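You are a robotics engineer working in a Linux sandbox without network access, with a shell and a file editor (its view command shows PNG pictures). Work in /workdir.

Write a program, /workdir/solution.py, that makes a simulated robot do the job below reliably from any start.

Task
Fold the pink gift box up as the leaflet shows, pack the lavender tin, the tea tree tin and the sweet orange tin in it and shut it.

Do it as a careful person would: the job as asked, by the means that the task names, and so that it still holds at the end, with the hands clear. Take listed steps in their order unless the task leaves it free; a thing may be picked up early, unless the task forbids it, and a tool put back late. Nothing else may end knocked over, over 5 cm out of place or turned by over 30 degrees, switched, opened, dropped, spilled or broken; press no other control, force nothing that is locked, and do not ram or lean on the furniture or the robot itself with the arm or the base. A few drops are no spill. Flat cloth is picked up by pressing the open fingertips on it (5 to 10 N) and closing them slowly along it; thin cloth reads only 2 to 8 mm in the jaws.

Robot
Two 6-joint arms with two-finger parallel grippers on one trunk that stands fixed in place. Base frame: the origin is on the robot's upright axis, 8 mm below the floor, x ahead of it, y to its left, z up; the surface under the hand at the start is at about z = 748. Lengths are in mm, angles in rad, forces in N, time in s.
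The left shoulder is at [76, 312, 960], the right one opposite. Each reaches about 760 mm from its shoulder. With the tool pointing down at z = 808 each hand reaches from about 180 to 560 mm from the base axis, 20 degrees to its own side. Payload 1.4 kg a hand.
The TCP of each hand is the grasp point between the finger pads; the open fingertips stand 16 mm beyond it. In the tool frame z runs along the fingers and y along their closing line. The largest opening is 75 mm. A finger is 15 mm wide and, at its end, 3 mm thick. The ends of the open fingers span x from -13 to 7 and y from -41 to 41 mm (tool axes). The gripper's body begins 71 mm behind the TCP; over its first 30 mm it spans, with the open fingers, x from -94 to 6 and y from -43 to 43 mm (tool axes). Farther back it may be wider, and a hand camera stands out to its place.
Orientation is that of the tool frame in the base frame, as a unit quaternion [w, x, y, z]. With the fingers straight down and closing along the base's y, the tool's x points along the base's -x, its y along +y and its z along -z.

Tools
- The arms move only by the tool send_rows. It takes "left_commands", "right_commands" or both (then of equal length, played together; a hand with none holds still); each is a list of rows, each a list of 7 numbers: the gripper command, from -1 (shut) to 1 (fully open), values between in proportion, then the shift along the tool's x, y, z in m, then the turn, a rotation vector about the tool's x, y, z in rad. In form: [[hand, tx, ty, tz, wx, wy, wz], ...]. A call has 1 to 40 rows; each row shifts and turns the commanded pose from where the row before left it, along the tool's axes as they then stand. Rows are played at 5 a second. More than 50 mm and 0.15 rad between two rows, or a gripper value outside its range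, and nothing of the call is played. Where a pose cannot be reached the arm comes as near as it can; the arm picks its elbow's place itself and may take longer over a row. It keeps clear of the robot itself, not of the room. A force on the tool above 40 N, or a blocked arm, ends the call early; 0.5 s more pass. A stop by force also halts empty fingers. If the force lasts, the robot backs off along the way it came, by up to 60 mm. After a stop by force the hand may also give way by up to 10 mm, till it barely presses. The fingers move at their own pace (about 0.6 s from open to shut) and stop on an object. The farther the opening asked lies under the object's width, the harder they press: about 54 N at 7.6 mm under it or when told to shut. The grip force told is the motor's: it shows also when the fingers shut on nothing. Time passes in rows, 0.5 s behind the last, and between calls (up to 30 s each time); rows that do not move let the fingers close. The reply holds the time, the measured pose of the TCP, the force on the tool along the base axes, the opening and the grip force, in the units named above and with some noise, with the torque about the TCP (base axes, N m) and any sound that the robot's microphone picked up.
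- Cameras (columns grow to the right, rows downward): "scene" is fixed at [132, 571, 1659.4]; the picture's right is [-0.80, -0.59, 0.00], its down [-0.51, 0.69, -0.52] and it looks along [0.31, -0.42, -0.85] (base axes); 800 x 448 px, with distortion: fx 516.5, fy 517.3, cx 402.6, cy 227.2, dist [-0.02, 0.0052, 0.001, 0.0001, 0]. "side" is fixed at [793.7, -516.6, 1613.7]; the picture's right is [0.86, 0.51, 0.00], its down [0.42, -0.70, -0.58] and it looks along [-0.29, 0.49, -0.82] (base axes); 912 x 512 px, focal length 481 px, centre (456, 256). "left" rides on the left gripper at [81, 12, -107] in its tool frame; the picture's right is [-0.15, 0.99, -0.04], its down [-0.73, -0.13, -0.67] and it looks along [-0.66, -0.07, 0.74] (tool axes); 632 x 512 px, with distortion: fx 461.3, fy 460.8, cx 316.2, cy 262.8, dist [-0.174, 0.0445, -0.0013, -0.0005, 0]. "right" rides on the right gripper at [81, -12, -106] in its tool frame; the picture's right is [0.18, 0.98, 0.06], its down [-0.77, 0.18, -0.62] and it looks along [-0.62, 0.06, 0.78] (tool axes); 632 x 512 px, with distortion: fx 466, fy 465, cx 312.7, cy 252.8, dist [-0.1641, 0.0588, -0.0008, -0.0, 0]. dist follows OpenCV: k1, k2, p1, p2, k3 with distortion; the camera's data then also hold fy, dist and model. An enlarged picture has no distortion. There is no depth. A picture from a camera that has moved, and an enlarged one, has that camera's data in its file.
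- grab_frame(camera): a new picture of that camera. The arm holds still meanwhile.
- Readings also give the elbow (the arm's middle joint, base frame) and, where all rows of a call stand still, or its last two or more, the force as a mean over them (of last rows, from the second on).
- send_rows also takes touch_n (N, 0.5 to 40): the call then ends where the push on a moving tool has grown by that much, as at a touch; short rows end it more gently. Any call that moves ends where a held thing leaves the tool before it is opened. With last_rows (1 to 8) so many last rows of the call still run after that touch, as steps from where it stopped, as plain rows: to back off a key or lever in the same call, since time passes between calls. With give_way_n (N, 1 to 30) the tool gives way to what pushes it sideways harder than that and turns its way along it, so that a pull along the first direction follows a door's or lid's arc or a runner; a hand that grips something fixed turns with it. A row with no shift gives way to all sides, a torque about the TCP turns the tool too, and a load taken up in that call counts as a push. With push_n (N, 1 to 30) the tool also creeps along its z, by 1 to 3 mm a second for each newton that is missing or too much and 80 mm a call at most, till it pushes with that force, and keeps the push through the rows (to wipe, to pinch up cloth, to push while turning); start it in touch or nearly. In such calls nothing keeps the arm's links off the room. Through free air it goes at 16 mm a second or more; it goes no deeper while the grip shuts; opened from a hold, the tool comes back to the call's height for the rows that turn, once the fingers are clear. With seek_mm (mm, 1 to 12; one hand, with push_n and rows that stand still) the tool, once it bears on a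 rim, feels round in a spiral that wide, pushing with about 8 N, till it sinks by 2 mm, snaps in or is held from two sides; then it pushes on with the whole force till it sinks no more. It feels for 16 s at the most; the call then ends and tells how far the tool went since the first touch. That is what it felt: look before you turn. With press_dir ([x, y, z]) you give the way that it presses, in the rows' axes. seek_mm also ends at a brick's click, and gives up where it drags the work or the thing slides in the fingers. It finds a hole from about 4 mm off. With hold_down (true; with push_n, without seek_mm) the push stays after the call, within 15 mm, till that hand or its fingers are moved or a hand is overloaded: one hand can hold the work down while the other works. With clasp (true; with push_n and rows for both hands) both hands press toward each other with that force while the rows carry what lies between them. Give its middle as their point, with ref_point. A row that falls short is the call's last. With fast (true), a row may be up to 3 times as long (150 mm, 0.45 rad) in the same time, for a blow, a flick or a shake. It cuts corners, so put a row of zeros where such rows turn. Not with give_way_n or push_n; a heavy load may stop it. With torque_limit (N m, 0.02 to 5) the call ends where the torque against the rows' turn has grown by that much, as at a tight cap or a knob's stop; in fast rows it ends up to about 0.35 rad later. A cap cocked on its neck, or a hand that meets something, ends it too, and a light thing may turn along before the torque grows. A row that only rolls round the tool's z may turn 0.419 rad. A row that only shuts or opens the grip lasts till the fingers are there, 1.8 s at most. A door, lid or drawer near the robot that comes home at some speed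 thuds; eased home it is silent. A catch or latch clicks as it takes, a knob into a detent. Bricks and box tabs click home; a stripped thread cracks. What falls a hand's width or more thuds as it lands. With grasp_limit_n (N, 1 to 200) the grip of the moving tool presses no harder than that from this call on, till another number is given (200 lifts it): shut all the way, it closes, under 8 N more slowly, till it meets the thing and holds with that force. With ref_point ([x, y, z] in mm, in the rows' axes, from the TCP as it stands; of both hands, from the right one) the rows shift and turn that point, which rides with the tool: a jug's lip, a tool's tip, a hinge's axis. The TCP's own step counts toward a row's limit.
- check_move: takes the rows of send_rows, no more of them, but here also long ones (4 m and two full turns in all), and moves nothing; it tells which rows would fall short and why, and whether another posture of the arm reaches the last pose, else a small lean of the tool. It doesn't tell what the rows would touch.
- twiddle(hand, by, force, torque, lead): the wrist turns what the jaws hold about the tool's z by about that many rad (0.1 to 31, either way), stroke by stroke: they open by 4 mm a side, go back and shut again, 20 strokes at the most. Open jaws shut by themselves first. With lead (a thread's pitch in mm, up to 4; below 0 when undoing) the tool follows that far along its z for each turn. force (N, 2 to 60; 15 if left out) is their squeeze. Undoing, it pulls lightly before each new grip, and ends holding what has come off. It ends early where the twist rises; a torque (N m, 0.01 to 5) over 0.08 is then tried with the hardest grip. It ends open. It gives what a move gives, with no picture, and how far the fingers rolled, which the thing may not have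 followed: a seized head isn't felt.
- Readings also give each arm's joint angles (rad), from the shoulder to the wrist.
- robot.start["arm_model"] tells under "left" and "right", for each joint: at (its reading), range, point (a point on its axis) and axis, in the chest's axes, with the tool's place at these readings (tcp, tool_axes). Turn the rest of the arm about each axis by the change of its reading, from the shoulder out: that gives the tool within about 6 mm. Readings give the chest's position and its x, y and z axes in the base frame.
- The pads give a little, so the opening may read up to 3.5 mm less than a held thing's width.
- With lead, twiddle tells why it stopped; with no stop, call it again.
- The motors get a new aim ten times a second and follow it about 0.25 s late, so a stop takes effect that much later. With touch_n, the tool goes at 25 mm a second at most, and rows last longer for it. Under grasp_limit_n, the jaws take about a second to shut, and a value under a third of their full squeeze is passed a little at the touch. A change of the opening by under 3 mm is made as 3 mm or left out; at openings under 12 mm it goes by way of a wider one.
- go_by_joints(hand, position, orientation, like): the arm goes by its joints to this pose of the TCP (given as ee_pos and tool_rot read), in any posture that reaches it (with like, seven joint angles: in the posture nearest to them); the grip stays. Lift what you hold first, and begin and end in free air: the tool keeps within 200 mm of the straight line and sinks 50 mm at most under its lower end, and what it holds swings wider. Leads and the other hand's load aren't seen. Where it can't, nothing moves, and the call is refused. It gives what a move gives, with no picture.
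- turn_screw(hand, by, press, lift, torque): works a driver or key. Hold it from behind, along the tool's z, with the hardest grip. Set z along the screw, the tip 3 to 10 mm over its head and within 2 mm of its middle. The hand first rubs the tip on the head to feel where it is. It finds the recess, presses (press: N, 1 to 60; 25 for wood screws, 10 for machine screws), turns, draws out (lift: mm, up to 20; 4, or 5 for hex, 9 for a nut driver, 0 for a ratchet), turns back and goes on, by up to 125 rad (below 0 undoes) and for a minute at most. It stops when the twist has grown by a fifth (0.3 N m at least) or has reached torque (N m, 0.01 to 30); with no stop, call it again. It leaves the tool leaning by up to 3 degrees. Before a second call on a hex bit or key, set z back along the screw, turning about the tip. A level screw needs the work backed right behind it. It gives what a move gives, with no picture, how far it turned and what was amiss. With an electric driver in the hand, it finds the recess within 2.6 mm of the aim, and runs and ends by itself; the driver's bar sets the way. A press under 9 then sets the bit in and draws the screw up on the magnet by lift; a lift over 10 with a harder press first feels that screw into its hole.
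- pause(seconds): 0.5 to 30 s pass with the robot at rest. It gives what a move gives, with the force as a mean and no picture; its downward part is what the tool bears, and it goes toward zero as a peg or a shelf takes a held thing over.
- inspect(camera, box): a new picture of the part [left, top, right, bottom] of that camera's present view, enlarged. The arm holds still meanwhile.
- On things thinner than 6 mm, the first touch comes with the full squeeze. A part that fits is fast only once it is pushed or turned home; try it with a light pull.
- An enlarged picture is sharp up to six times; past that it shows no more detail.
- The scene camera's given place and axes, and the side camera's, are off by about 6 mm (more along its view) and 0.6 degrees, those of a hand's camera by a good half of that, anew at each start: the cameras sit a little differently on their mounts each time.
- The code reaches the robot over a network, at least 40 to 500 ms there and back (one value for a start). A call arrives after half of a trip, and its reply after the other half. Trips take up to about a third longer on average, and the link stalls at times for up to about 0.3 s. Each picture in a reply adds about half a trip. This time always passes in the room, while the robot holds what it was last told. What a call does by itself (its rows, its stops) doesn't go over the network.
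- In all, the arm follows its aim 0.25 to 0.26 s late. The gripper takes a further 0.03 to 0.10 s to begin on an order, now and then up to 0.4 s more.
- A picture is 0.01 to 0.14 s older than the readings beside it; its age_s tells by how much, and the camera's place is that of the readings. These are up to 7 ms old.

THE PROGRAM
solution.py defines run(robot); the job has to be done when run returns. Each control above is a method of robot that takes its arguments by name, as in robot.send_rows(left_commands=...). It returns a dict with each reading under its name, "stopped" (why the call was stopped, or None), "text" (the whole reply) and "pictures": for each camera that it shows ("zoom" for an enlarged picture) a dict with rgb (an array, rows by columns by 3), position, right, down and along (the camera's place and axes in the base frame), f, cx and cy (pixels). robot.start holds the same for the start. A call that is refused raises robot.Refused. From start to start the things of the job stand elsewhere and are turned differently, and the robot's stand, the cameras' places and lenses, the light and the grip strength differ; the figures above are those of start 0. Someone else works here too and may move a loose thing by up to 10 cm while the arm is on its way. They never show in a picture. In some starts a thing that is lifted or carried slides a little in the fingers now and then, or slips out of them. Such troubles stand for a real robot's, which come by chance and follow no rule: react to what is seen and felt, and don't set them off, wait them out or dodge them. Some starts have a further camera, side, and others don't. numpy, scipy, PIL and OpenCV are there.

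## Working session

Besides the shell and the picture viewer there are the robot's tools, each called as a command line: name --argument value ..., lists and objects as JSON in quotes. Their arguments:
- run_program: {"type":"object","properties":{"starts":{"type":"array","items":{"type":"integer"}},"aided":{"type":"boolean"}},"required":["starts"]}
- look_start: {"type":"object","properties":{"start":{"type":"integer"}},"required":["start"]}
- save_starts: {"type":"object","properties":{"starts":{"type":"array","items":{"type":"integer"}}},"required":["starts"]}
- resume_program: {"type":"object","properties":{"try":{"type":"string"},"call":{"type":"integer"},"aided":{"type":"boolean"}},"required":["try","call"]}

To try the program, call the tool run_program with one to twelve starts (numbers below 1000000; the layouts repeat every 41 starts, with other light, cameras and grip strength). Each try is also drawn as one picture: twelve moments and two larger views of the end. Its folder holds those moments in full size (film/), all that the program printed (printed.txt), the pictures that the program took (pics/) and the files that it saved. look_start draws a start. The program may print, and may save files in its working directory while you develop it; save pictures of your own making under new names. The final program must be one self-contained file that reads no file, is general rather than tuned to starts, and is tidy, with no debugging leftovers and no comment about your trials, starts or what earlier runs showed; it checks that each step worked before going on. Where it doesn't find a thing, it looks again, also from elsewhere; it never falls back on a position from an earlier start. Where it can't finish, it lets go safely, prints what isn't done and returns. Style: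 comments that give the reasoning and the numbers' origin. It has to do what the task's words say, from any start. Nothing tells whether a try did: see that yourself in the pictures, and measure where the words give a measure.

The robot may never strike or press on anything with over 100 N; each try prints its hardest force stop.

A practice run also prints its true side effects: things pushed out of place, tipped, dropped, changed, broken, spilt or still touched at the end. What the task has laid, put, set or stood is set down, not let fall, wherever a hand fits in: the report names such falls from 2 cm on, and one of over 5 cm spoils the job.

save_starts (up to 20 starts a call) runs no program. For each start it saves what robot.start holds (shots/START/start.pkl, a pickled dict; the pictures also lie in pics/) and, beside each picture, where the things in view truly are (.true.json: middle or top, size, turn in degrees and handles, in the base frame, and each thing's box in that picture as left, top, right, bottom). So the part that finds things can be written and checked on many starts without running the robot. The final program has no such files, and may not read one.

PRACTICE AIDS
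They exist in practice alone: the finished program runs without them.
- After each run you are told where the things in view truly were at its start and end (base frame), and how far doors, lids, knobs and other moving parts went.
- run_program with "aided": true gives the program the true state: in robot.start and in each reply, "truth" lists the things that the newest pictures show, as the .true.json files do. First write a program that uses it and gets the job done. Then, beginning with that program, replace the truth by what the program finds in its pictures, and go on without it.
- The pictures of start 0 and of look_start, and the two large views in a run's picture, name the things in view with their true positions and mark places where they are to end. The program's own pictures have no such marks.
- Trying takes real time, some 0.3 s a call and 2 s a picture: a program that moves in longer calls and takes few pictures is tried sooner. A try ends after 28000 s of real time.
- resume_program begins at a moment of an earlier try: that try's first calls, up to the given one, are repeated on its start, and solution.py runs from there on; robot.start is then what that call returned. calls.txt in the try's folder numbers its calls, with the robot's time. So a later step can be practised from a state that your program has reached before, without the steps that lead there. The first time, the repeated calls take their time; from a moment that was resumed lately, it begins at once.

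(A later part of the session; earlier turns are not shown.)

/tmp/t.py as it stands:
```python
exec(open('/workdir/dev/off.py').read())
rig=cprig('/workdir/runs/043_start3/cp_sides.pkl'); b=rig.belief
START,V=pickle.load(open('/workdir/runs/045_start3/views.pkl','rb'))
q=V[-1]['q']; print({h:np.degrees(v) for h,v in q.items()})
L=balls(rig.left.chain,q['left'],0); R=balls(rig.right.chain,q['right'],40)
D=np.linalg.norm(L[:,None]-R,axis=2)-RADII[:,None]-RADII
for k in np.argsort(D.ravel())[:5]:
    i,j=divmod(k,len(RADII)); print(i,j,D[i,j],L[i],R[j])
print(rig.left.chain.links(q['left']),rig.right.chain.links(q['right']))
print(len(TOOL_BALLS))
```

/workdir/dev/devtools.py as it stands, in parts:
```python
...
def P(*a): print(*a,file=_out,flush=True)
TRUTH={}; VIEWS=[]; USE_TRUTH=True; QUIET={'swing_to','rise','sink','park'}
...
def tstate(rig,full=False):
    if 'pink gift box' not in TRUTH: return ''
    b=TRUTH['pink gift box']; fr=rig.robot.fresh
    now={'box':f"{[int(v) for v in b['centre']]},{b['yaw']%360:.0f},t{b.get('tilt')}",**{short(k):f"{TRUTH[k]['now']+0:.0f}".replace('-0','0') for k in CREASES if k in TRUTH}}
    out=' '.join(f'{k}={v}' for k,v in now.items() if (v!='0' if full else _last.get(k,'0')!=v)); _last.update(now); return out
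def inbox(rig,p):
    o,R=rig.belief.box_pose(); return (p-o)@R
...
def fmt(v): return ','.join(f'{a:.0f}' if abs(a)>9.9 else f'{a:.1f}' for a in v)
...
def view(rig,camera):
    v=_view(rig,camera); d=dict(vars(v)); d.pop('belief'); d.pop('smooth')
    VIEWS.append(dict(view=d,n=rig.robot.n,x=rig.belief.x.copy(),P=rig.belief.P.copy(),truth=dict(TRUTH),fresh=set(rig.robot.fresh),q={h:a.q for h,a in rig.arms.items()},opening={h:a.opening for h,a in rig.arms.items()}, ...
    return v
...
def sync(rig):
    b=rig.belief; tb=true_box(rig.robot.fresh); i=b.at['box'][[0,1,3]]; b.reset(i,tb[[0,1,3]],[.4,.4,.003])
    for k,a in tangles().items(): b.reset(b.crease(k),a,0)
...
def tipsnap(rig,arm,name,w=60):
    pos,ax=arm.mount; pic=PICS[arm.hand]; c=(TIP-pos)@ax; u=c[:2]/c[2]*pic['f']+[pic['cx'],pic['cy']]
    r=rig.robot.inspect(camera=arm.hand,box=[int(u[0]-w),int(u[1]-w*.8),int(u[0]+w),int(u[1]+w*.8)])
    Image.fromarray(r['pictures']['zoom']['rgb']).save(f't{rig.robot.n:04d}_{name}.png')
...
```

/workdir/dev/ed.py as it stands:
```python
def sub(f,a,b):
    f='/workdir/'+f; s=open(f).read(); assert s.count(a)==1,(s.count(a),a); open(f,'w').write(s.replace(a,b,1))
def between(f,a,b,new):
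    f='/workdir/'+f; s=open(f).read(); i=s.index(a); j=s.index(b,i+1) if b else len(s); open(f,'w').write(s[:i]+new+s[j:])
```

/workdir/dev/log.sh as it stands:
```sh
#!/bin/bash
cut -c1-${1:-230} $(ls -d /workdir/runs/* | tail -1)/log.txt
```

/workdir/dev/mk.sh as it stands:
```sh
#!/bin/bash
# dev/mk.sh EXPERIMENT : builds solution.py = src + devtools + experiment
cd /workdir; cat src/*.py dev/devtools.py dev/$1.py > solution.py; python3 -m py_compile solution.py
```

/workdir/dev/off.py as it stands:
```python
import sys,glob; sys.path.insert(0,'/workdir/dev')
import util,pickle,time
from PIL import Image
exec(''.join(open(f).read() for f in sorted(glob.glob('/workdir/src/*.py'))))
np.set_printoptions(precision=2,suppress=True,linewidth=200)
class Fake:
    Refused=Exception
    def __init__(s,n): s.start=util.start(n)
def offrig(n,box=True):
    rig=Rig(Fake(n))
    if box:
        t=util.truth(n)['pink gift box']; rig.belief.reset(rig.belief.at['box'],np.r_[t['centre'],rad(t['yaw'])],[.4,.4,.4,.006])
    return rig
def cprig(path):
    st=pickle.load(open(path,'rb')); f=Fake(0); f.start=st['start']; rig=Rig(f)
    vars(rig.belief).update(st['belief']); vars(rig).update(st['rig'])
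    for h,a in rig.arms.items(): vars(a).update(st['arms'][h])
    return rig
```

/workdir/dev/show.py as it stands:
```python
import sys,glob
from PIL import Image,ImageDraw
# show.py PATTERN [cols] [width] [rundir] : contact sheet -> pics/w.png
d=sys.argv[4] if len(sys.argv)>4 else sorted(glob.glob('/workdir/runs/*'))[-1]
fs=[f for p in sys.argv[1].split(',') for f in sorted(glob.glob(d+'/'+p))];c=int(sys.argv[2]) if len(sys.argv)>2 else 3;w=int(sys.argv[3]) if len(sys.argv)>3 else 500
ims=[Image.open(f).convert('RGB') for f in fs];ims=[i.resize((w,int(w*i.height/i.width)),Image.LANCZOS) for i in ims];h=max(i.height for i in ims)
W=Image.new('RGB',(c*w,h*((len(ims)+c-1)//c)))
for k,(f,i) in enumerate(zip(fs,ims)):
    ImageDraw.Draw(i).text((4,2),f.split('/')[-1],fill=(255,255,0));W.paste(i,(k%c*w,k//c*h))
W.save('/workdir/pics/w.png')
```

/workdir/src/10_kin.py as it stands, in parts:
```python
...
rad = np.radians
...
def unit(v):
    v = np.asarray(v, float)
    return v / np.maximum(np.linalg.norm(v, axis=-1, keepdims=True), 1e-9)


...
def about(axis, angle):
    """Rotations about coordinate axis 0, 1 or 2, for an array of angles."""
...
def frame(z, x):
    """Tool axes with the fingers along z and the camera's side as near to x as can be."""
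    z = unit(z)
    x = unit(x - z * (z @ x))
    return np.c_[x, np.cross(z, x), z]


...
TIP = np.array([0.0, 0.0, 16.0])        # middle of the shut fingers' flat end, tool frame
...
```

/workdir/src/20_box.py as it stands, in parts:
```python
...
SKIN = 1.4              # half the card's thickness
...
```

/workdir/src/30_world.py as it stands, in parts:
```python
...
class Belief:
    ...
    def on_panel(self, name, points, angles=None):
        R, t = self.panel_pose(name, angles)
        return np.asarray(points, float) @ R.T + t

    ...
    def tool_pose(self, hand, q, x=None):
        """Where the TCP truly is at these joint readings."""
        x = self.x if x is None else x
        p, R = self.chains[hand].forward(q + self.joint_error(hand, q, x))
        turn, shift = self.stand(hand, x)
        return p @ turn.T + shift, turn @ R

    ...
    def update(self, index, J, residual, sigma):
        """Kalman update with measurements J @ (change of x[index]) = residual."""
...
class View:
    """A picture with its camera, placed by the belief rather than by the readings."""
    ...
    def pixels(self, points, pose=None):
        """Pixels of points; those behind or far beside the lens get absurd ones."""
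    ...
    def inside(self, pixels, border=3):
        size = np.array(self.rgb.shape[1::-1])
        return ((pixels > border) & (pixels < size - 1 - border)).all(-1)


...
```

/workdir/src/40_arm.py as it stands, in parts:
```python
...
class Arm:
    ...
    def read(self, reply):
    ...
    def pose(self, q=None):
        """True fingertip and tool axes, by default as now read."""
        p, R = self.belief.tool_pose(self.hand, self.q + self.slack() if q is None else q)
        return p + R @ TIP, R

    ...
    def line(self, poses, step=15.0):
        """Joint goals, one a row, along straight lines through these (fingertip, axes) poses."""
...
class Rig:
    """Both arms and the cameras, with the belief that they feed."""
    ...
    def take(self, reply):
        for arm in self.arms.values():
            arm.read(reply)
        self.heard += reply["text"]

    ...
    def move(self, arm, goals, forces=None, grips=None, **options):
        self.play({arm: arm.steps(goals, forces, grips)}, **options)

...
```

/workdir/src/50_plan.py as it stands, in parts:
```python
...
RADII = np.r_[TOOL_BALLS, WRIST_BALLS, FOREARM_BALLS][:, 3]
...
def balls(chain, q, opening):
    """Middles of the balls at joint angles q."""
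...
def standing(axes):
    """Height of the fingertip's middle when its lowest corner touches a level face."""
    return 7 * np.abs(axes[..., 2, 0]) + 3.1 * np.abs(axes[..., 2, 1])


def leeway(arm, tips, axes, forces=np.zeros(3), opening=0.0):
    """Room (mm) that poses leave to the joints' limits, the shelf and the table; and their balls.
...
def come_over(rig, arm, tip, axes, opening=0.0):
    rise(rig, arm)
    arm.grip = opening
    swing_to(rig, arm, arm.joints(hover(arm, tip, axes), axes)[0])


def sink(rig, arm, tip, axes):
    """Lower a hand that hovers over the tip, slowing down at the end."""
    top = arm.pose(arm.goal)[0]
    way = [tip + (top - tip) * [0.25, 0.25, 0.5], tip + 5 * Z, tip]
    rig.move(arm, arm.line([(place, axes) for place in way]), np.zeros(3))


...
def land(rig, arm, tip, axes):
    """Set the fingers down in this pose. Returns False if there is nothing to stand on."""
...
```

```bash
cd /workdir && python3 -c "
from PIL import Image
i=Image.open('runs/045_start3/film.png'); print(i.size)
a=Image.open('runs/045_start3/film/11_231s.png'); print(a.size)
w,h=i.size
i.crop((0,int(h*.62),w,h)).save('pics/w.png')"; ls runs/045_start3/pics; tail -5 runs/045_start3/calls.txt
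```

```text
(1280, 1000)
(640, 400)
227_left.json
227_left.png
239_right.json
239_right.png
203 224.8 s send_rows
204 224.9 s check_move
205 230.5 s send_rows
206 230.5 s grab_frame
207 230.7 s check_move
```

View /workdir/pics/w.png

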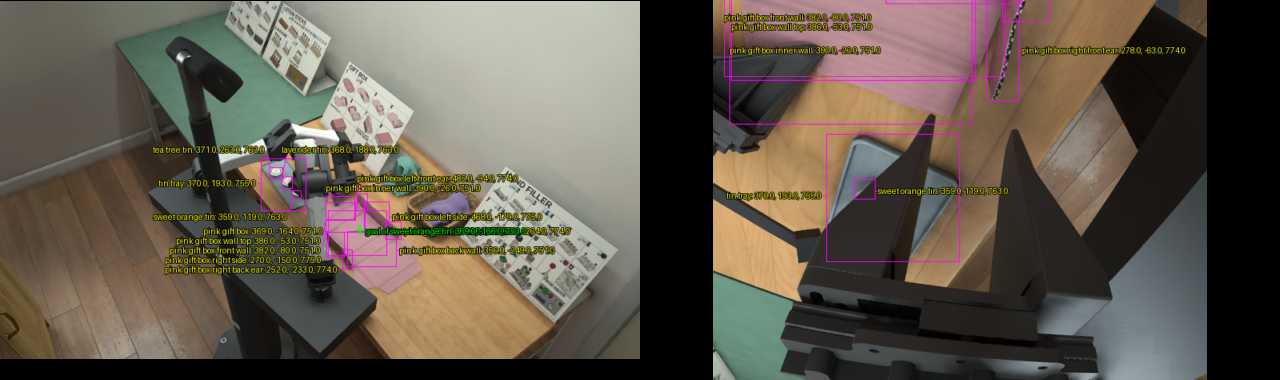

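```bash
cd /workdir && cat > /tmp/t2.py <<'E'
exec(open('/workdir/dev/off.py').read())
out=[]
for n in range(20):
    rig=offrig(n); st=rig.robot.start
    for cam in('side','scene'):
        if cam not in st['pictures']: continue
        v=View(rig.belief,cam,st['pictures'][cam])
        for arm in rig.arms.values():
            c=balls(arm.chain,arm.q,75); u=v.pixels(c)
            if not v.inside(u,20).all(): continue
            d=np.linalg.norm(c-v.position,axis=1); k=3
            I=cv2.resize(v.rgb,None,fx=k,fy=k,interpolation=cv2.INTER_CUBIC); I=(255*(I/255)**.6).astype(np.uint8)
            for p,r,dd in zip(u,RADII,(c-v.position)@v.axes[:,2]): cv2.circle(I,(int(p[0]*k+1),int(p[1]*k+1)),int(r*v.focal[0]/dd*k),(255,0,0),1)
            m=((u.min(0)+u.max(0))/2*k).astype(int); h=int(260*v.focal[0]/d.mean()*k)
            dirn=unit(c.mean(0)-v.position)@about(2,arm.q[0])
            out.append((abs(dirn[1]),np.array(Image.fromarray(I).crop((m[0]-h,m[1]-h,m[0]+h,m[1]+h)).resize((420,420)))))
out.sort(key=lambda a:-a[0]); print([round(o[0],2) for o in out])
Image.fromarray(np.hstack([out[i][1] for i in(0,2,-1)])).save('/workdir/pics/w.png')
E
python3 /tmp/t2.py
```

```text
[np.float64(0.9), np.float64(0.9), np.float64(0.88), np.float64(0.84), np.float64(0.83), np.float64(0.78), np.float64(0.78), np.float64(0.78), np.float64(0.77), np.float64(0.73), np.float64(0.72), np.float64(0.7), np.float64(0.69), np.float64(0.68), np.float64(0.68), np.float64(0.67), np.float64(0.66), np.float64(0.65), np.float64(0.59), np.float64(0.52), np.float64(0.52), np.float64(0.45), np.float64(0.44), np.float64(0.43), np.float64(0.39), np.float64(0.39), np.float64(0.37), np.float64(0.25), np.float64(0.23), np.float64(0.19), np.float64(0.19), np.float64(0.18), np.float64(0.17), np.float64(0.13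), np.float64(0.12)]
```

View /workdir/pics/w.png

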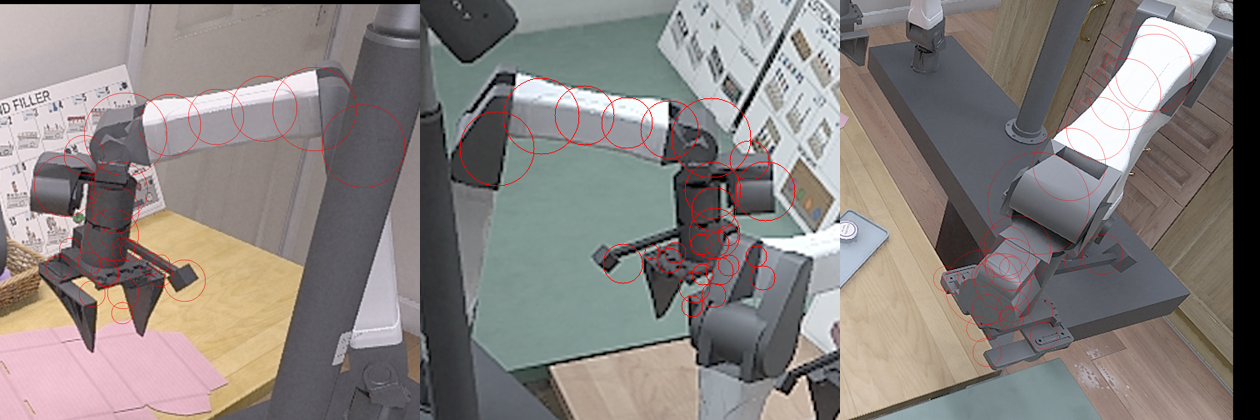

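```bash
cd /workdir && python3 - <<'E'
import sys; sys.path.insert(0,'dev')
from ed import *
between('src/50_plan.py','WRIST_BALLS =','RADII =','''WRIST_BALLS = np.array([[-70, 0, -3, 48], [-45, 0, -41, 28], [0, 0, -72, 51]], float)
FOREARM_BALLS = np.array([[0, 0, 0, 54], [-52, 0, 25, 56], [-55, 0, 85, 44], [-58, 0, 140, 38],
                          [-60, 0, 195, 40]], float)
''')
E
python3 /tmp/t.py | head -3; dev/mk.sh e16
```

```text
{'left': array([-25.93,  80.67,  37.33,  67.02,  51.74,   7.1 ]), 'right': array([ 53.12,  22.97,  99.28,  56.19,   1.67, -39.19])}
22 18 11.987807663893236 [ 353.92  157.12 1037.  ] [ 320.46   47.38 1054.01]
23 18 34.42155956452653 [ 402.83  133.34 1011.49] [ 320.46   47.38 1054.01]
```

resume_program --try "043_start3" --call 190 --aided true

```text
start 3: the program ran to its end; ended at 268 s after 50 calls; force stops 0; side effects: gift box inner is still touched; gift box flap is still touched; gift box roll is still touched; gift box left front ear is still touched; picture: runs/047_start3/film.png
truly, at the start (base frame, mm): pink gift box middle [377.0, -166.0, 751.0], turned 171.0 degrees; lavender tin middle [368.0, 188.0, 763.0], turned 4.0 degrees; pink gift box inside top [376.0, -168.0, 752.0], turned 171.0 degrees; tea tree tin middle [371.0, 263.0, 763.0], turned -170.0 degrees; sweet orange tin middle [359.0, 119.0, 763.0], turned 153.0 degrees; tin tray middle [370.0, 193.0, 755.0], turned -16.0 degrees; pink gift box right side middle [258.0, -147.0, 751.0], turned to 0.0 degrees (shut 90.0, open 0.0); pink gift box right front ear middle [272.0, -61.0, 751.0], turned to -0.0 degrees (shut 90.0, open 0.0); pink gift box front wall middle [390.0, -81.0, 751.0], turned to -0.0 degrees (shut 90.0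, open 0.0); pink gift box wall top middle [395.0, -54.0, 751.0], turned to -0.0 degrees (shut 90.0, open 0.0); pink gift box inner wall middle [399.0, -28.0, 751.0], turned to -0.0 degrees (shut 90.0, open 0.0); pink gift box right back ear middle [244.0, -231.0, 751.0], turned to 0.0 degrees (shut 90.0, open 0.0); pink gift box back wall middle [363.0, -251.0, 751.0], turned to -0.0 degrees (shut 90.0, open 0.0); pink gift box left side middle [496.0, -185.0, 751.0], turned to 0.0 degrees (shut 90.0, open 0.0); pink gift box left front ear middle [510.0, -99.0, 751.0], turned to -0.0 degrees (shut 90.0, open 0.0); pink gift box right lid wing middle [241.0, -315.0, 751.0], turned to 0.0 degrees (shut 90.0, open 0.0)
truly, at the end (base frame, mm): pink gift box middle [298.0, -131.0, 869.0], turned -39.0 degrees; lavender tin middle [368.0, 188.0, 763.0], turned 4.0 degrees; pink gift box inside top [296.0, -132.0, 868.0], turned -39.0 degrees; tea tree tin middle [371.0, 263.0, 763.0], turned -170.0 degrees; sweet orange tin middle [359.0, 119.0, 763.0], turned 153.0 degrees; pink gift box inner wall middle [396.0, -34.0, 874.0], turned to -7.8 degrees (shut 90.0, open 0.0); pink gift box wall top middle [373.0, -47.0, 871.0], turned to -7.8 degrees (shut 90.0, open 0.0); pink gift box front wall middle [353.0, -66.0, 869.0], turned to -8.2 degrees (shut 90.0, open 0.0); pink gift box left front ear middle [303.0, -29.0, 972.0], turned to -32.0 degrees (shut 90.0, open 0.0); pink gift box right front ear middle [336.0, -82.0, 792.0], turned to 82.0 degrees (shut 90.0, open 0.0); pink gift box left side middle [252.0, -95.0, 957.0], turned to 72.7 degrees (shut 90.0, open 0.0); pink gift box lid flap middle [165.0, -333.0, 878.0], turned to 0.0 degrees (shut 90.0,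 open 0.0); pink gift box right side middle [308.0, -140.0, 767.0], turned to 81.8 degrees (shut 90.0, open 0.0); pink gift box left lid wing middle [172.0, -246.0, 976.0], turned to 0.0 degrees (shut 90.0, open 0.0); pink gift box lid middle [204.0, -268.0, 874.0], turned to -3.4 degrees (shut 90.0, open 0.0); pink gift box back wall middle [246.0, -200.0, 870.0], turned to -4.4 degrees (shut 90.0, open 0.0)
truly, parts that move: pink gift box right side turns from 90 (shut) to 0 (open) degrees: 0 at the start, 0 to 87.9 on the way, 81.8 at the end; pink gift box right front ear turns from 90 (shut) to 0 (open) degrees: -0 at the start, -11.4 to 157.7 on the way, 82 at the end; pink gift box front wall turns from 90 (shut) to 0 (open) degrees: -0 at the start, -8.2 to 0.5 on the way, -8.2 at the end; pink gift box wall top turns from 90 (shut) to 0 (open) degrees: -0 at the start, -7.8 to 1.2 on the way, -7.8 at the end; pink gift box inner wall turns from 90 (shut) to 0 (open) degrees: -0 at the start, -7.8 to 2.5 on the way, -7.8 at the end; pink gift box right back ear turns from 90 (shut) to 0 (open) degrees: 0 at the start, -11.4 to 0 on the way, -11.4 at the end; pink gift box back wall turns from 90 (shut) to 0 (open) degrees: -0 at the start, -4.4 to 0.5 on the way, -4.4 at the end; pink gift box left side turns from 90 (shut) to 0 (open) degrees: 0 at the start, 0 to 80.7 on the way, 72.7 at the end
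```

```bash
cd /workdir && dev/log.sh 170 | grep -v "glance\|,-24 \|let_go\|hold l"
```

```text
PLAN 53 right #8 room 22 price -22 z -0.1,0.2,-1.0 x 0.4,-0.9,-0.2 hold 0.0,-145,1.4 z 0.3,0.7,-0.7 0.3s
192 swing_to r 22,231,228 err -0.7,-0.9,-1.4 F 0.0,0.0,0.0 box=[369, -164, 751],171,t0 s+=82 s-=81 fe+=-11 fe-=-8 be+=-11 be-=-8
210 shut r 107,-102,25 err -0.2,1.3,-5.3 F 0.0,0.0,0.0 open 2.7 17.1 box=[369, -164, 752],171,t0 back=-1 s+=87
212 follow r 85,-101,27 err 1.1,1.0,-4.9 F 0.0,0.0,0.0 open 2.7 16.8 box=[369, -164, 752],171,t1 fe+=18
214 follow r 61,-83,28 err 2.1,-0.8,-4.8 F 0.0,0.0,0.0 open 2.7 17.9 box=[369, -164, 752],171,t0 front=-1 inner=1 s+=88 fe+=57
216 follow r 54,-54,30 err 1.7,-2.6,-3.4 F 0.0,0.0,0.0 open 2.7 16.7 box=[369, -164, 753],171,t0 front=-3 top=1 inner=2 back=0 fe+=97
218 follow r 68,-28,29 err 0.6,-3.6,-3.5 F 0.0,0.0,0.0 open 2.7 17.5 box=[369, -164, 752],171,t1 inner=1 s+=87 fe+=137
220 follow r 81,-18,29 err 0.3,-2.8,-2.6 F 0.0,0.0,0.0 open 2.7 17.5 box=[369, -164, 753],171,t1 front=-5 inner=2 fe+=158
222 follow r 56,-46,29 err 1.6,-2.0,-3.9 F 0.0,0.0,0.0 open 2.7 18.1 front=-3 s+=88 fe+=108
224 follow r 54,-65,29 err 1.9,-1.2,-4.6 F 0.0,0.0,0.0 open 2.7 17.7 box=[369, -164, 752],171,t0 front=-2 inner=1 fe+=84
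226 fold_ear r 54,-65,29 err 1.4,-1.1,-4.5 F 0.0,0.0,0.0 open 21.7 0.1 front=-1 inner=0 s+=83 fe+=82
232 rise l 1.8,-146,109 err 0.8,0.7,-4.2 F 0.0,0.0,0.0 box=[375, -162, 829],170,t20 top=-2 inner=-2
232 256s == front ear+ box=[375, -162, 829],170,t20 front=-1 top=-2 inner=-2 s+=83 s-=81 fe+=82 fe-=-8 be+=-11 be-=-8
PLAN 60 right #3 room 32 price -27 z 0.1,-0.0,-1.0 x 0.2,1.0,0.0 hold 0.0,-145,1.4 z -0.5,0.5,-0.7 0.3s
236 swing_to l -22,-137,179 err 0.1,-1.9,-3.3 F 0.0,0.0,0.0 box=[328, -144, 909],84,t84 top=-1 inner=-1 s+=82
238 swing_to l -5.6,-139,124 err -5.6,6.0,11 F 0.0,0.0,0.0 box=[298, -131, 869],321,t111 front=-8 top=-8 inner=-8 back=-4 lid=-3 s-=73 fe-=-32
^^^^^^^^^^^^^^^^^^^^^^^^^^^^^^^^^^^^^
  File "solution.py", line 935, in hold
    sink(rig, arm, tip + 12 * Z, axes)
    ~~~~^^^^^^^^^^^^^^^^^^^^^^^^^^^^^^
  File "solution.py", line 865, in sink
    rig.move(arm, arm.line([(place, axes) for place in way]), np.zeros(3))
    ~~~~~~~~^^^^^^^^^^^^^^^^^^^^^^^^^^^^^^^^^^^^^^^^^^^^^^^^^^^^^^^^^^^^^^
  File "solution.py", line 721, in move
    self.play({arm: arm.steps(goals, forces, grips)}, **options)
    ~~~~~~~~~^^^^^^^^^^^^^^^^^^^^^^^^^^^^^^^^^^^^^^^^^^^^^^^^^^^
  File "solution.py", line 1190, in play
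    try: _play(rig,moves,**kw)
         ~~~~~^^^^^^^^^^^^^^^^
  File "solution.py", line 701, in play
    raise Failed(verdict)
<run_path>.Failed: left hand would fall short: row 14, 15, 16, 17, 18, 19, 20, 21, 22, 23 (row 14: the arm would meet the robot's body; short by 8.0 mm and 0.0 rad; no cl

240 268s == end box=[298, -131, 869],321,t111 front=-8 top=-8 inner=-8 back=-4 lid=-3 s+=82 s-=73 fe+=82 fe-=-32 be+=-11 be-=-8
```

```bash
cd /workdir && dev/log.sh 170 | grep "glance\|let_go\|hold l\|land"; ls runs/047_start3/pics runs/047_start3/film; python3 dev/show.py 'pics/*left.png,film/09*' 3 420
```

```text
  glance left 185 0.3,-2.2,1.3
203 hold l 0.7,-146,4.0 err -0.5,0.3,1.0 F 0.0,0.0,-20 
  glance right 66 0.3,-0.0,0.0
230 let_go l 3.3,-147,3.4 err 2.4,-0.9,0.4 F 0.0,0.0,0.0 box=[368, -164, 753],172,t1 top=-1 inner=-1
  glance left 0 0.0,0.0,0.0
runs/047_start3/film:
00_208s.png
01_208s.png
02_219s.png
03_219s.png
04_231s.png
05_231s.png
06_245s.png
07_245s.png
08_260s.png
09_260s.png
10_268s.png
11_268s.png

runs/047_start3/pics:
227_left.json
227_left.png
239_right.json
239_right.png
274_left.json
274_left.png
```

View /workdir/pics/w.png

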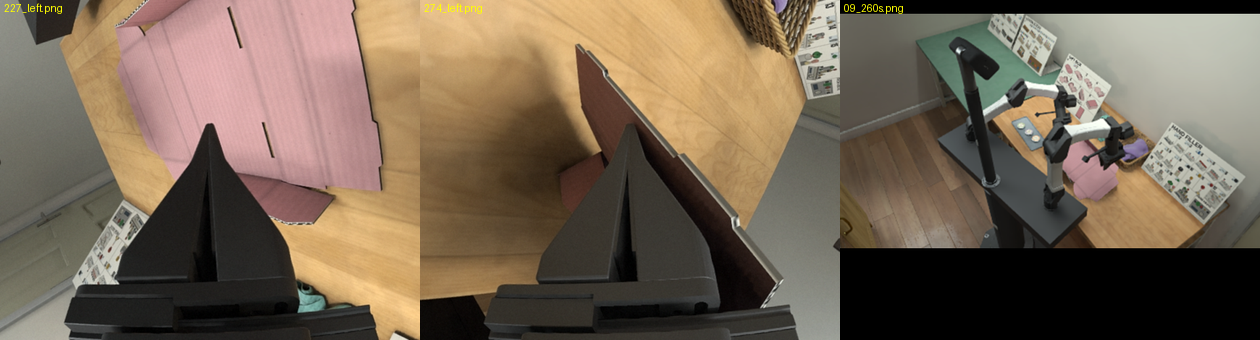

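```bash
cd /workdir && cat > /tmp/t.py <<'E'
exec(open('/workdir/dev/off.py').read())
rig=cprig('/workdir/runs/043_start3/cp_sides.pkl'); b=rig.belief
START,V=pickle.load(open('/workdir/runs/047_start3/views.pkl','rb'))
for v in V[1:]:
    p,R=b.tool_pose('left',v['q']['left'],v['x']); print(p+R@TIP,'\n',R); print(v['truth']['inner']); print(v['truth']['pink gift box'])
I=V[-1]['view']['rgb'][140:300,240:440]; I=(255*(I/255)**.5).astype(np.uint8)
Image.fromarray(cv2.resize(I,None,fx=4,fy=4,interpolation=cv2.INTER_CUBIC)).save('/workdir/pics/w.png')
E
python3 /tmp/t.py
```

```text
[389.46 -16.51 746.76] 
 [[-0.85  0.33 -0.4 ]
 [ 0.52  0.59 -0.62]
 [ 0.03 -0.74 -0.67]]
{'name': 'pink gift box inner wall', 'centre': [390.0, -26.0, 751.0], 'handles': [[392.0, -10.0, 751.0]], 'moves': 'turns', 'axis': [0.99, -0.15, 0.0], 'pivot': [386.0, -49.0, 751.0], 'now': 0.0, 'shut_open': [90.0, 0.0]}
{'name': 'pink gift box', 'centre': [369.0, -164.0, 751.0], 'size': [193.0, 123.0, 3.0], 'yaw': 171.0, 'tilt': 0, 'foot_top_z': [750.0, 753.0]}
[403.83 -26.92 875.05] 
 [[ 0.86  0.36  0.37]
 [ 0.52 -0.61 -0.6 ]
 [ 0.01  0.7  -0.71]]
{'name': 'pink gift box inner wall', 'centre': [396.0, -34.0, 874.0], 'handles': [[410.0, -26.0, 876.0]], 'moves': 'turns', 'axis': [-0.28, 0.22, 0.94], 'pivot': [376.0, -45.0, 871.0], 'now': -7.8, 'shut_open': [90.0, 0.0]}
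{'name': 'pink gift box', 'centre': [298.0, -131.0, 869.0], 'size': [193.0, 123.0, 3.0], 'yaw': -39.0, 'tilt': 111, 'foot_top_z': [778.0, 960.0]}
```

View /workdir/pics/w.png

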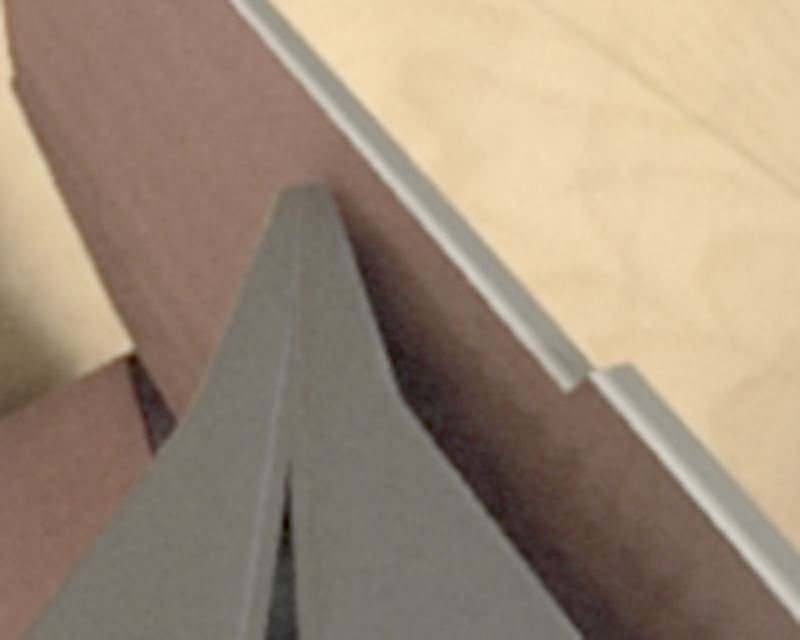

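```bash
cd /workdir
cat > dev/e17.py <<'E'
RESUME='/workdir/runs/033_start3/cp_cal.pkl'
def experiment(rig):
    b=rig.belief; arm=rig.right
    QUIET.update(['land','experiment','hold'])
    Rig.play=_play
    for lean,pitch,force,wait,grip in((0,0,24,10,0),(0,25,24,10,0),(0,-25,24,10,0),(20,15,24,10,0),(30,0,24,10,0),(47,0,12,15,0),(47,0,20,1,0),(47,0,20,20,0),(47,0,20,20,0)):
        axes=about(0,rad(lean))@about(1,rad(pitch))@frame(-Z,-X)
        sync(rig); tip=b.on_panel('floor',[0,-145,SKIN])+standing(axes)*Z
        come_over(rig,arm,tip,axes,grip); sink(rig,arm,tip+12*Z,axes); land(rig,arm,tip,axes); z=[inbox(rig,arm.pose()[0])[2]]
        rig.move(arm,[arm.goal]*3,np.outer([.5,.75,1],-force*Z)); z+=[inbox(rig,arm.pose()[0])[2]]
        rig.take(rig.robot.pause(seconds=wait)); z+=[inbox(rig,arm.pose()[0])[2]]
        tipsnap(rig,arm,f'{lean}_{pitch}_{force}',50)
        rig.move(arm,[arm.goal]*3,np.outer([.6,.25,0],arm.force))
        rig.move(arm,arm.line([(tip+25*Z,axes)],5)); rig.view('right')
        P(lean,pitch,force,wait,fmt(z),tstate(rig,True))
        if TRUTH['inner']['centre'][2]>757:
            rig.move(arm,[arm.goal],None,20); rig.view('right'); P(' opened',tstate(rig,True)); break
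E
dev/mk.sh e17
```

```text
(no output)
```

resume_program --try "033_start3" --call 31 --aided true

```text
start 3: the program ran to its end; ended at 79 s after 21 calls; force stops 0; side effects: none; picture: runs/048_start3/film.png
truly, at the start (base frame, mm): pink gift box middle [377.0, -166.0, 751.0], turned 171.0 degrees; lavender tin middle [368.0, 188.0, 763.0], turned 4.0 degrees; pink gift box inside top [376.0, -168.0, 752.0], turned 171.0 degrees; tea tree tin middle [371.0, 263.0, 763.0], turned -170.0 degrees; sweet orange tin middle [359.0, 119.0, 763.0], turned 153.0 degrees; tin tray middle [370.0, 193.0, 755.0], turned -16.0 degrees; pink gift box right side middle [258.0, -147.0, 751.0], turned to 0.0 degrees (shut 90.0, open 0.0); pink gift box right front ear middle [272.0, -61.0, 751.0], turned to -0.0 degrees (shut 90.0, open 0.0); pink gift box front wall middle [390.0, -81.0, 751.0], turned to -0.0 degrees (shut 90.0, open 0.0); pink gift box wall top middle [395.0, -54.0, 751.0], turned to -0.0 degrees (shut 90.0, open 0.0); pink gift box inner wall middle [399.0, -28.0, 751.0], turned to -0.0 degrees (shut 90.0, open 0.0); pink gift box right back ear middle [244.0, -231.0, 751.0], turned to 0.0 degrees (shut 90.0, open 0.0); pink gift box back wall middle [363.0, -251.0, 751.0], turned to -0.0 degrees (shut 90.0, open 0.0); pink gift box left side middle [496.0, -185.0, 751.0], turned to 0.0 degrees (shut 90.0, open 0.0); pink gift box left front ear middle [510.0, -99.0, 751.0], turned to -0.0 degrees (shut 90.0, open 0.0); pink gift box right lid wing middle [241.0, -315.0, 751.0], turned to 0.0 degrees (shut 90.0, open 0.0)
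truly, at the end (base frame, mm): pink gift box middle [377.0, -166.0, 751.0], turned 171.0 degrees; lavender tin middle [368.0, 188.0, 763.0], turned 4.0 degrees; pink gift box inside top [376.0, -168.0, 753.0], turned 171.0 degrees; tea tree tin middle [371.0, 263.0, 763.0], turned -170.0 degrees; sweet orange tin middle [359.0, 119.0, 763.0], turned 153.0 degrees; pink gift box front wall middle [390.0, -81.0, 751.0], turned to -0.0 degrees (shut 90.0, open 0.0); pink gift box wall top middle [395.0, -54.0, 751.0], turned to -0.0 degrees (shut 90.0, open 0.0); pink gift box inner wall middle [399.0, -28.0, 751.0], turned to 0.0 degrees (shut 90.0, open 0.0); pink gift box right front ear middle [272.0, -61.0, 751.0], turned to -0.0 degrees (shut 90.0, open 0.0); pink gift box right side middle [258.0, -147.0, 751.0], turned to -0.0 degrees (shut 90.0, open 0.0); pink gift box left front ear middle [510.0, -99.0, 751.0], turned to -0.0 degrees (shut 90.0, open 0.0); pink gift box left side middle [496.0, -185.0, 751.0], turned to -0.0 degrees (shut 90.0, open 0.0); pink gift box back wall middle [363.0, -251.0, 751.0], turned to 0.0 degrees (shut 90.0, open 0.0); pink gift box right back ear middle [244.0, -231.0, 751.0], turned to 0.0 degrees (shut 90.0, open 0.0); pink gift box left back ear middle [482.0, -270.0, 751.0], turned to 0.0 degrees (shut 90.0, open 0.0); tin tray middle [370.0, 193.0, 755.0], turned -16.0 degrees
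truly, parts that move: pink gift box right side turns from 90 (shut) to 0 (open) degrees: 0 at the start, 0 to 0 on the way, -0 at the end; pink gift box right front ear turns from 90 (shut) to 0 (open) degrees: -0 at the start, -0 to -0 on the way, -0 at the end; pink gift box front wall turns from 90 (shut) to 0 (open) degrees: -0 at the start, -0 to -0 on the way, -0 at the end; pink gift box wall top turns from 90 (shut) to 0 (open) degrees: -0 at the start, -0 to -0 on the way, -0 at the end; pink gift box inner wall turns from 90 (shut) to 0 (open) degrees: -0 at the start, -0 to -0 on the way, 0 at the end; pink gift box right back ear turns from 90 (shut) to 0 (open) degrees: 0 at the start, 0 to 0 on the way, 0 at the end; pink gift box back wall turns from 90 (shut) to 0 (open) degrees: -0 at the start, -0 to -0 on the way, 0 at the end; pink gift box left side turns from 90 (shut) to 0 (open) degrees: 0 at the start, 0 to 0 on the way, -0 at the end
```

```bash
cd /workdir && dev/log.sh 170; python3 dev/show.py 't0*' 5 250
```

```text
0 0 24 10 1.2,1.9,1.7 box=[377, -166, 751],171,t0
Traceback (most recent call last):
  File "solution.py", line 1230, in run
    try: experiment(rig)
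         ~~~~~~~~~~^^^^^
  File "solution.py", line 1277, in experiment
    come_over(rig,arm,tip,axes,grip); sink(rig,arm,tip+12*Z,axes); land(rig,arm,tip,axes); z=[inbox(rig,arm.pose()[0])[2]]
                                      ~~~~^^^^^^^^^^^^^^^^^^^^^^^
  File "solution.py", line 865, in sink
    rig.move(arm, arm.line([(place, axes) for place in way]), np.zeros(3))
                  ~~~~~~~~^^^^^^^^^^^^^^^^^^^^^^^^^^^^^^^^^^
  File "solution.py", line 631, in line
    raise Failed(f"the {self.hand} hand cannot reach along its way")
<run_path>.Failed: the right hand cannot reach along its way

52 79s == end box=[377, -166, 751],171,t0
```

View /workdir/pics/w.png

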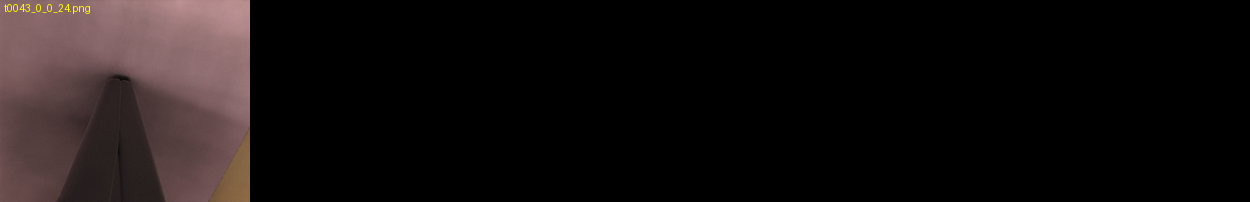

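```bash
cd /workdir && python3 - <<'E'
import sys; sys.path.insert(0,'dev')
from ed import *
sub('dev/e17.py',"axes=about(0,rad(lean))@about(1,rad(pitch))@frame(-Z,-X)","axes=about(2,rad(-45))@about(0,-rad(lean))@about(1,rad(pitch))@frame(-Z,X)")
E
dev/mk.sh e17
```

```text
(no output)
```

resume_program --try "033_start3" --call 31 --aided true

```text
start 3: the program ran to its end; ended at 132 s after 61 calls; force stops 0; side effects: none; picture: runs/049_start3/film.png
truly, at the start (base frame, mm): pink gift box middle [377.0, -166.0, 751.0], turned 171.0 degrees; lavender tin middle [368.0, 188.0, 763.0], turned 4.0 degrees; pink gift box inside top [376.0, -168.0, 752.0], turned 171.0 degrees; tea tree tin middle [371.0, 263.0, 763.0], turned -170.0 degrees; sweet orange tin middle [359.0, 119.0, 763.0], turned 153.0 degrees; tin tray middle [370.0, 193.0, 755.0], turned -16.0 degrees; pink gift box right side middle [258.0, -147.0, 751.0], turned to 0.0 degrees (shut 90.0, open 0.0); pink gift box right front ear middle [272.0, -61.0, 751.0], turned to -0.0 degrees (shut 90.0, open 0.0); pink gift box front wall middle [390.0, -81.0, 751.0], turned to -0.0 degrees (shut 90.0, open 0.0); pink gift box wall top middle [395.0, -54.0, 751.0], turned to -0.0 degrees (shut 90.0, open 0.0); pink gift box inner wall middle [399.0, -28.0, 751.0], turned to -0.0 degrees (shut 90.0, open 0.0); pink gift box right back ear middle [244.0, -231.0, 751.0], turned to 0.0 degrees (shut 90.0, open 0.0); pink gift box back wall middle [363.0, -251.0, 751.0], turned to -0.0 degrees (shut 90.0, open 0.0); pink gift box left side middle [496.0, -185.0, 751.0], turned to 0.0 degrees (shut 90.0, open 0.0); pink gift box left front ear middle [510.0, -99.0, 751.0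], turned to -0.0 degrees (shut 90.0, open 0.0); pink gift box right lid wing middle [241.0, -315.0, 751.0], turned to 0.0 degrees (shut 90.0, open 0.0)
truly, at the end (base frame, mm): pink gift box middle [377.0, -166.0, 751.0], turned 171.0 degrees; lavender tin middle [368.0, 188.0, 763.0], turned 4.0 degrees; pink gift box inside top [377.0, -168.0, 753.0], turned 171.0 degrees; tea tree tin middle [371.0, 263.0, 763.0], turned -170.0 degrees; sweet orange tin middle [359.0, 119.0, 763.0], turned 153.0 degrees; pink gift box front wall middle [391.0, -82.0, 751.0], turned to -0.0 degrees (shut 90.0, open 0.0); pink gift box wall top middle [395.0, -55.0, 751.0], turned to -0.0 degrees (shut 90.0, open 0.0); pink gift box inner wall middle [399.0, -28.0, 751.0], turned to 0.0 degrees (shut 90.0, open 0.0); pink gift box right front ear middle [272.0, -61.0, 751.0], turned to -0.0 degrees (shut 90.0, open 0.0); pink gift box right side middle [258.0, -147.0, 751.0], turned to -0.0 degrees (shut 90.0, open 0.0); pink gift box left front ear middle [510.0, -99.0, 751.0], turned to -0.0 degrees (shut 90.0, open 0.0); pink gift box left side middle [496.0, -186.0, 751.0], turned to -0.0 degrees (shut 90.0, open 0.0); pink gift box back wall middle [363.0, -251.0, 751.0], turned to 0.0 degrees (shut 90.0, open 0.0); pink gift box right back ear middle [244.0, -231.0, 751.0], turned to 0.0 degrees (shut 90.0, open 0.0); pink gift box left back ear middle [482.0, -270.0, 751.0], turned to 0.0 degrees (shut 90.0, open 0.0); tin tray middle [370.0, 193.0, 755.0], turned -16.0 degrees
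truly, parts that move: pink gift box right side turns from 90 (shut) to 0 (open) degrees: 0 at the start, 0 to 0 on the way, -0 at the end; pink gift box right front ear turns from 90 (shut) to 0 (open) degrees: -0 at the start, -0 to -0 on the way, -0 at the end; pink gift box front wall turns from 90 (shut) to 0 (open) degrees: -0 at the start, -0 to -0 on the way, -0 at the end; pink gift box wall top turns from 90 (shut) to 0 (open) degrees: -0 at the start, -0 to -0 on the way, -0 at the end; pink gift box inner wall turns from 90 (shut) to 0 (open) degrees: -0 at the start, -0 to -0 on the way, 0 at the end; pink gift box right back ear turns from 90 (shut) to 0 (open) degrees: 0 at the start, 0 to 0 on the way, 0 at the end; pink gift box back wall turns from 90 (shut) to 0 (open) degrees: -0 at the start, -0 to -0 on the way, 0 at the end; pink gift box left side turns from 90 (shut) to 0 (open) degrees: 0 at the start, 0 to 0 on the way, -0 at the end
```

```bash
cd /workdir && dev/log.sh 170; python3 dev/show.py 't0*' 5 250
```

```text
0 0 24 10 1.0,1.0,1.0 box=[377, -166, 751],171,t0
0 25 24 10 4.1,4.1,4.1 box=[377, -166, 751],171,t0
0 -25 24 10 3.9,5.5,5.5 box=[377, -166, 751],171,t0
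Traceback (most recent call last):
  File "solution.py", line 1230, in run
    try: experiment(rig)
         ~~~~~~~~~~^^^^^
  File "solution.py", line 1277, in experiment
    come_over(rig,arm,tip,axes,grip); sink(rig,arm,tip+12*Z,axes); land(rig,arm,tip,axes); z=[inbox(rig,arm.pose()[0])[2]]
                                      ~~~~^^^^^^^^^^^^^^^^^^^^^^^
  File "solution.py", line 865, in sink
    rig.move(arm, arm.line([(place, axes) for place in way]), np.zeros(3))
                  ~~~~~~~~^^^^^^^^^^^^^^^^^^^^^^^^^^^^^^^^^^
  File "solution.py", line 631, in line
    raise Failed(f"the {self.hand} hand cannot reach along its way")
<run_path>.Failed: the right hand cannot reach along its way

92 132s == end box=[377, -166, 751],171,t0
```

View /workdir/pics/w.png

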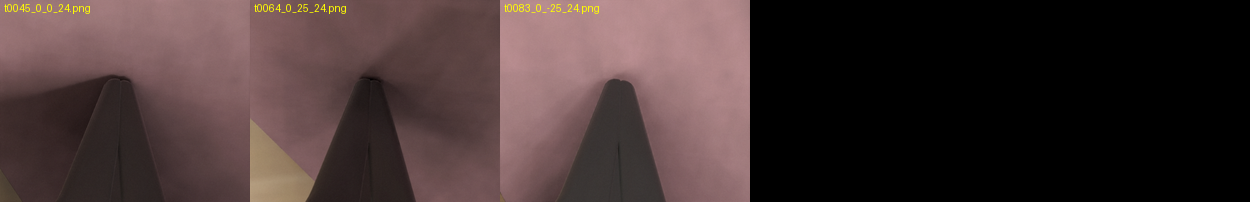

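```bash
cd /workdir && python3 - <<'E'
import sys; sys.path.insert(0,'dev')
from ed import *
sub('dev/e17.py',"axes=about(2,rad(-45))@about(0,-rad(lean))@about(1,rad(pitch))@frame(-Z,X)","A=about(2,rad(np.arange(0,360,10)))@about(0,-rad(lean))@about(1,rad(pitch))@frame(-Z,X); axes=A[leeway(arm,b.on_panel('floor',[0,-145,SKIN]),A,-force*Z)[0].argmax()]")
sub('dev/e17.py',"(0,0,24,10,0),(0,25,24,10,0),(0,-25,24,10,0),(20,15,24,10,0),(30,0,24,10,0),(47,0,12,15,0),(47,0,20,1,0),(47,0,20,20,0),(47,0,20,20,0)","(20,15,24,10,0),(30,0,24,10,0),(47,0,12,15,0),(47,0,20,1,0),(47,2,20,25,0),(-47,2,20,25,0),(47,-2,26,25,0),(-47,-2,26,25,0),(45,20,26,25,0),(-45,-20,26,25,0)")
E
dev/mk.sh e17
```

```text
(no output)
```

resume_program --try "033_start3" --call 31 --aided true

```text
start 3: the program ran to its end; ended at 313 s after 159 calls; force stops 0; side effects: gift box inner is still touched; picture: runs/050_start3/film.png
truly, at the start (base frame, mm): pink gift box middle [377.0, -166.0, 751.0], turned 171.0 degrees; lavender tin middle [368.0, 188.0, 763.0], turned 4.0 degrees; pink gift box inside top [376.0, -168.0, 752.0], turned 171.0 degrees; tea tree tin middle [371.0, 263.0, 763.0], turned -170.0 degrees; sweet orange tin middle [359.0, 119.0, 763.0], turned 153.0 degrees; tin tray middle [370.0, 193.0, 755.0], turned -16.0 degrees; pink gift box right side middle [258.0, -147.0, 751.0], turned to 0.0 degrees (shut 90.0, open 0.0); pink gift box right front ear middle [272.0, -61.0, 751.0], turned to -0.0 degrees (shut 90.0, open 0.0); pink gift box front wall middle [390.0, -81.0, 751.0], turned to -0.0 degrees (shut 90.0, open 0.0); pink gift box wall top middle [395.0, -54.0, 751.0], turned to -0.0 degrees (shut 90.0, open 0.0); pink gift box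 inner wall middle [399.0, -28.0, 751.0], turned to -0.0 degrees (shut 90.0, open 0.0); pink gift box right back ear middle [244.0, -231.0, 751.0], turned to 0.0 degrees (shut 90.0, open 0.0); pink gift box back wall middle [363.0, -251.0, 751.0], turned to -0.0 degrees (shut 90.0, open 0.0); pink gift box left side middle [496.0, -185.0, 751.0], turned to 0.0 degrees (shut 90.0, open 0.0); pink gift box left front ear middle [510.0, -99.0, 751.0], turned to -0.0 degrees (shut 90.0, open 0.0); pink gift box right lid wing middle [241.0, -315.0, 751.0], turned to 0.0 degrees (shut 90.0, open 0.0)
truly, at the end (base frame, mm): pink gift box middle [366.0, -161.0, 754.0], turned 171.0 degrees; lavender tin middle [368.0, 188.0, 763.0], turned 4.0 degrees; pink gift box inside top [365.0, -162.0, 756.0], turned 171.0 degrees; tea tree tin middle [371.0, 263.0, 763.0], turned -170.0 degrees; sweet orange tin middle [359.0, 119.0, 763.0], turned 153.0 degrees; pink gift box inner wall middle [387.0, -23.0, 760.0], turned to 3.4 degrees (shut 90.0, open 0.0); pink gift box wall top middle [383.0, -49.0, 757.0], turned to 3.2 degrees (shut 90.0, open 0.0); pink gift box front wall middle [379.0, -76.0, 755.0], turned to 2.2 degrees (shut 90.0, open 0.0); pink gift box right front ear middle [260.0, -56.0, 752.0], turned to 1.1 degrees (shut 90.0, open 0.0); pink gift box left front ear middle [498.0, -93.0, 759.0], turned to 0.3 degrees (shut 90.0, open 0.0); pink gift box right side middle [246.0, -142.0, 751.0], turned to 1.9 degrees (shut 90.0, open 0.0); pink gift box left side middle [485.0, -179.0, 758.0], turned to 0.1 degrees (shut 90.0, open 0.0); tin tray middle [370.0, 193.0, 755.0], turned -16.0 degrees; pink gift box back wall middle [352.0, -245.0, 754.0], turned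 to 0.2 degrees (shut 90.0, open 0.0); pink gift box right back ear middle [234.0, -227.0, 752.0], turned to 1.3 degrees (shut 90.0, open 0.0); pink gift box left back ear middle [472.0, -263.0, 758.0], turned to 0.5 degrees (shut 90.0, open 0.0)
truly, parts that move: pink gift box right side turns from 90 (shut) to 0 (open) degrees: 0 at the start, 0 to 1.9 on the way, 1.9 at the end; pink gift box right front ear turns from 90 (shut) to 0 (open) degrees: -0 at the start, -0 to 1.2 on the way, 1.1 at the end; pink gift box front wall turns from 90 (shut) to 0 (open) degrees: -0 at the start, -0.1 to 2.2 on the way, 2.2 at the end; pink gift box wall top turns from 90 (shut) to 0 (open) degrees: -0 at the start, -1.5 to 3.2 on the way, 3.2 at the end; pink gift box inner wall turns from 90 (shut) to 0 (open) degrees: -0 at the start, -1.7 to 3.4 on the way, 3.4 at the end; pink gift box right back ear turns from 90 (shut) to 0 (open) degrees: 0 at the start, 0 to 1.3 on the way, 1.3 at the end; pink gift box back wall turns from 90 (shut) to 0 (open) degrees: -0 at the start, -0 to 0.2 on the way, 0.2 at the end; pink gift box left side turns from 90 (shut) to 0 (open) degrees: 0 at the start, 0 to 0.1 on the way, 0.1 at the end
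```

```bash
cd /workdir && dev/log.sh 170
```

```text
20 15 24 10 3.4,4.8,4.3 box=[377, -166, 751],171,t0
30 0 24 10 2.6,4.7,4.7 box=[376, -166, 751],171,t0
47 0 12 15 3.4,4.0,4.2 box=[376, -166, 751],171,t0
47 0 20 1 3.3,5.4,5.3 box=[376, -166, 751],171,t0
47 2 20 25 3.6,5.2,5.3 box=[376, -166, 751],171,t0
-47 2 20 25 2.9,4.5,4.6 box=[376, -166, 751],171,t0
47 -2 26 25 3.7,5.6,5.7 box=[373, -164, 751],171,t0 fe+=1
-47 -2 26 25 2.9,4.9,5.0 box=[370, -165, 765],171,t3 top=-2 inner=-2 fe+=1
 opened box=[366, -161, 754],171,t2 front=2 top=3 inner=3 s+=2 fe+=1 be+=1
190 313s == end box=[366, -161, 754],171,t2 front=2 top=3 inner=3 s+=2 fe+=1 be+=1
```

```bash
cd /workdir && python3 dev/show.py 't0*' 4 300
```

```text
(no output)
```

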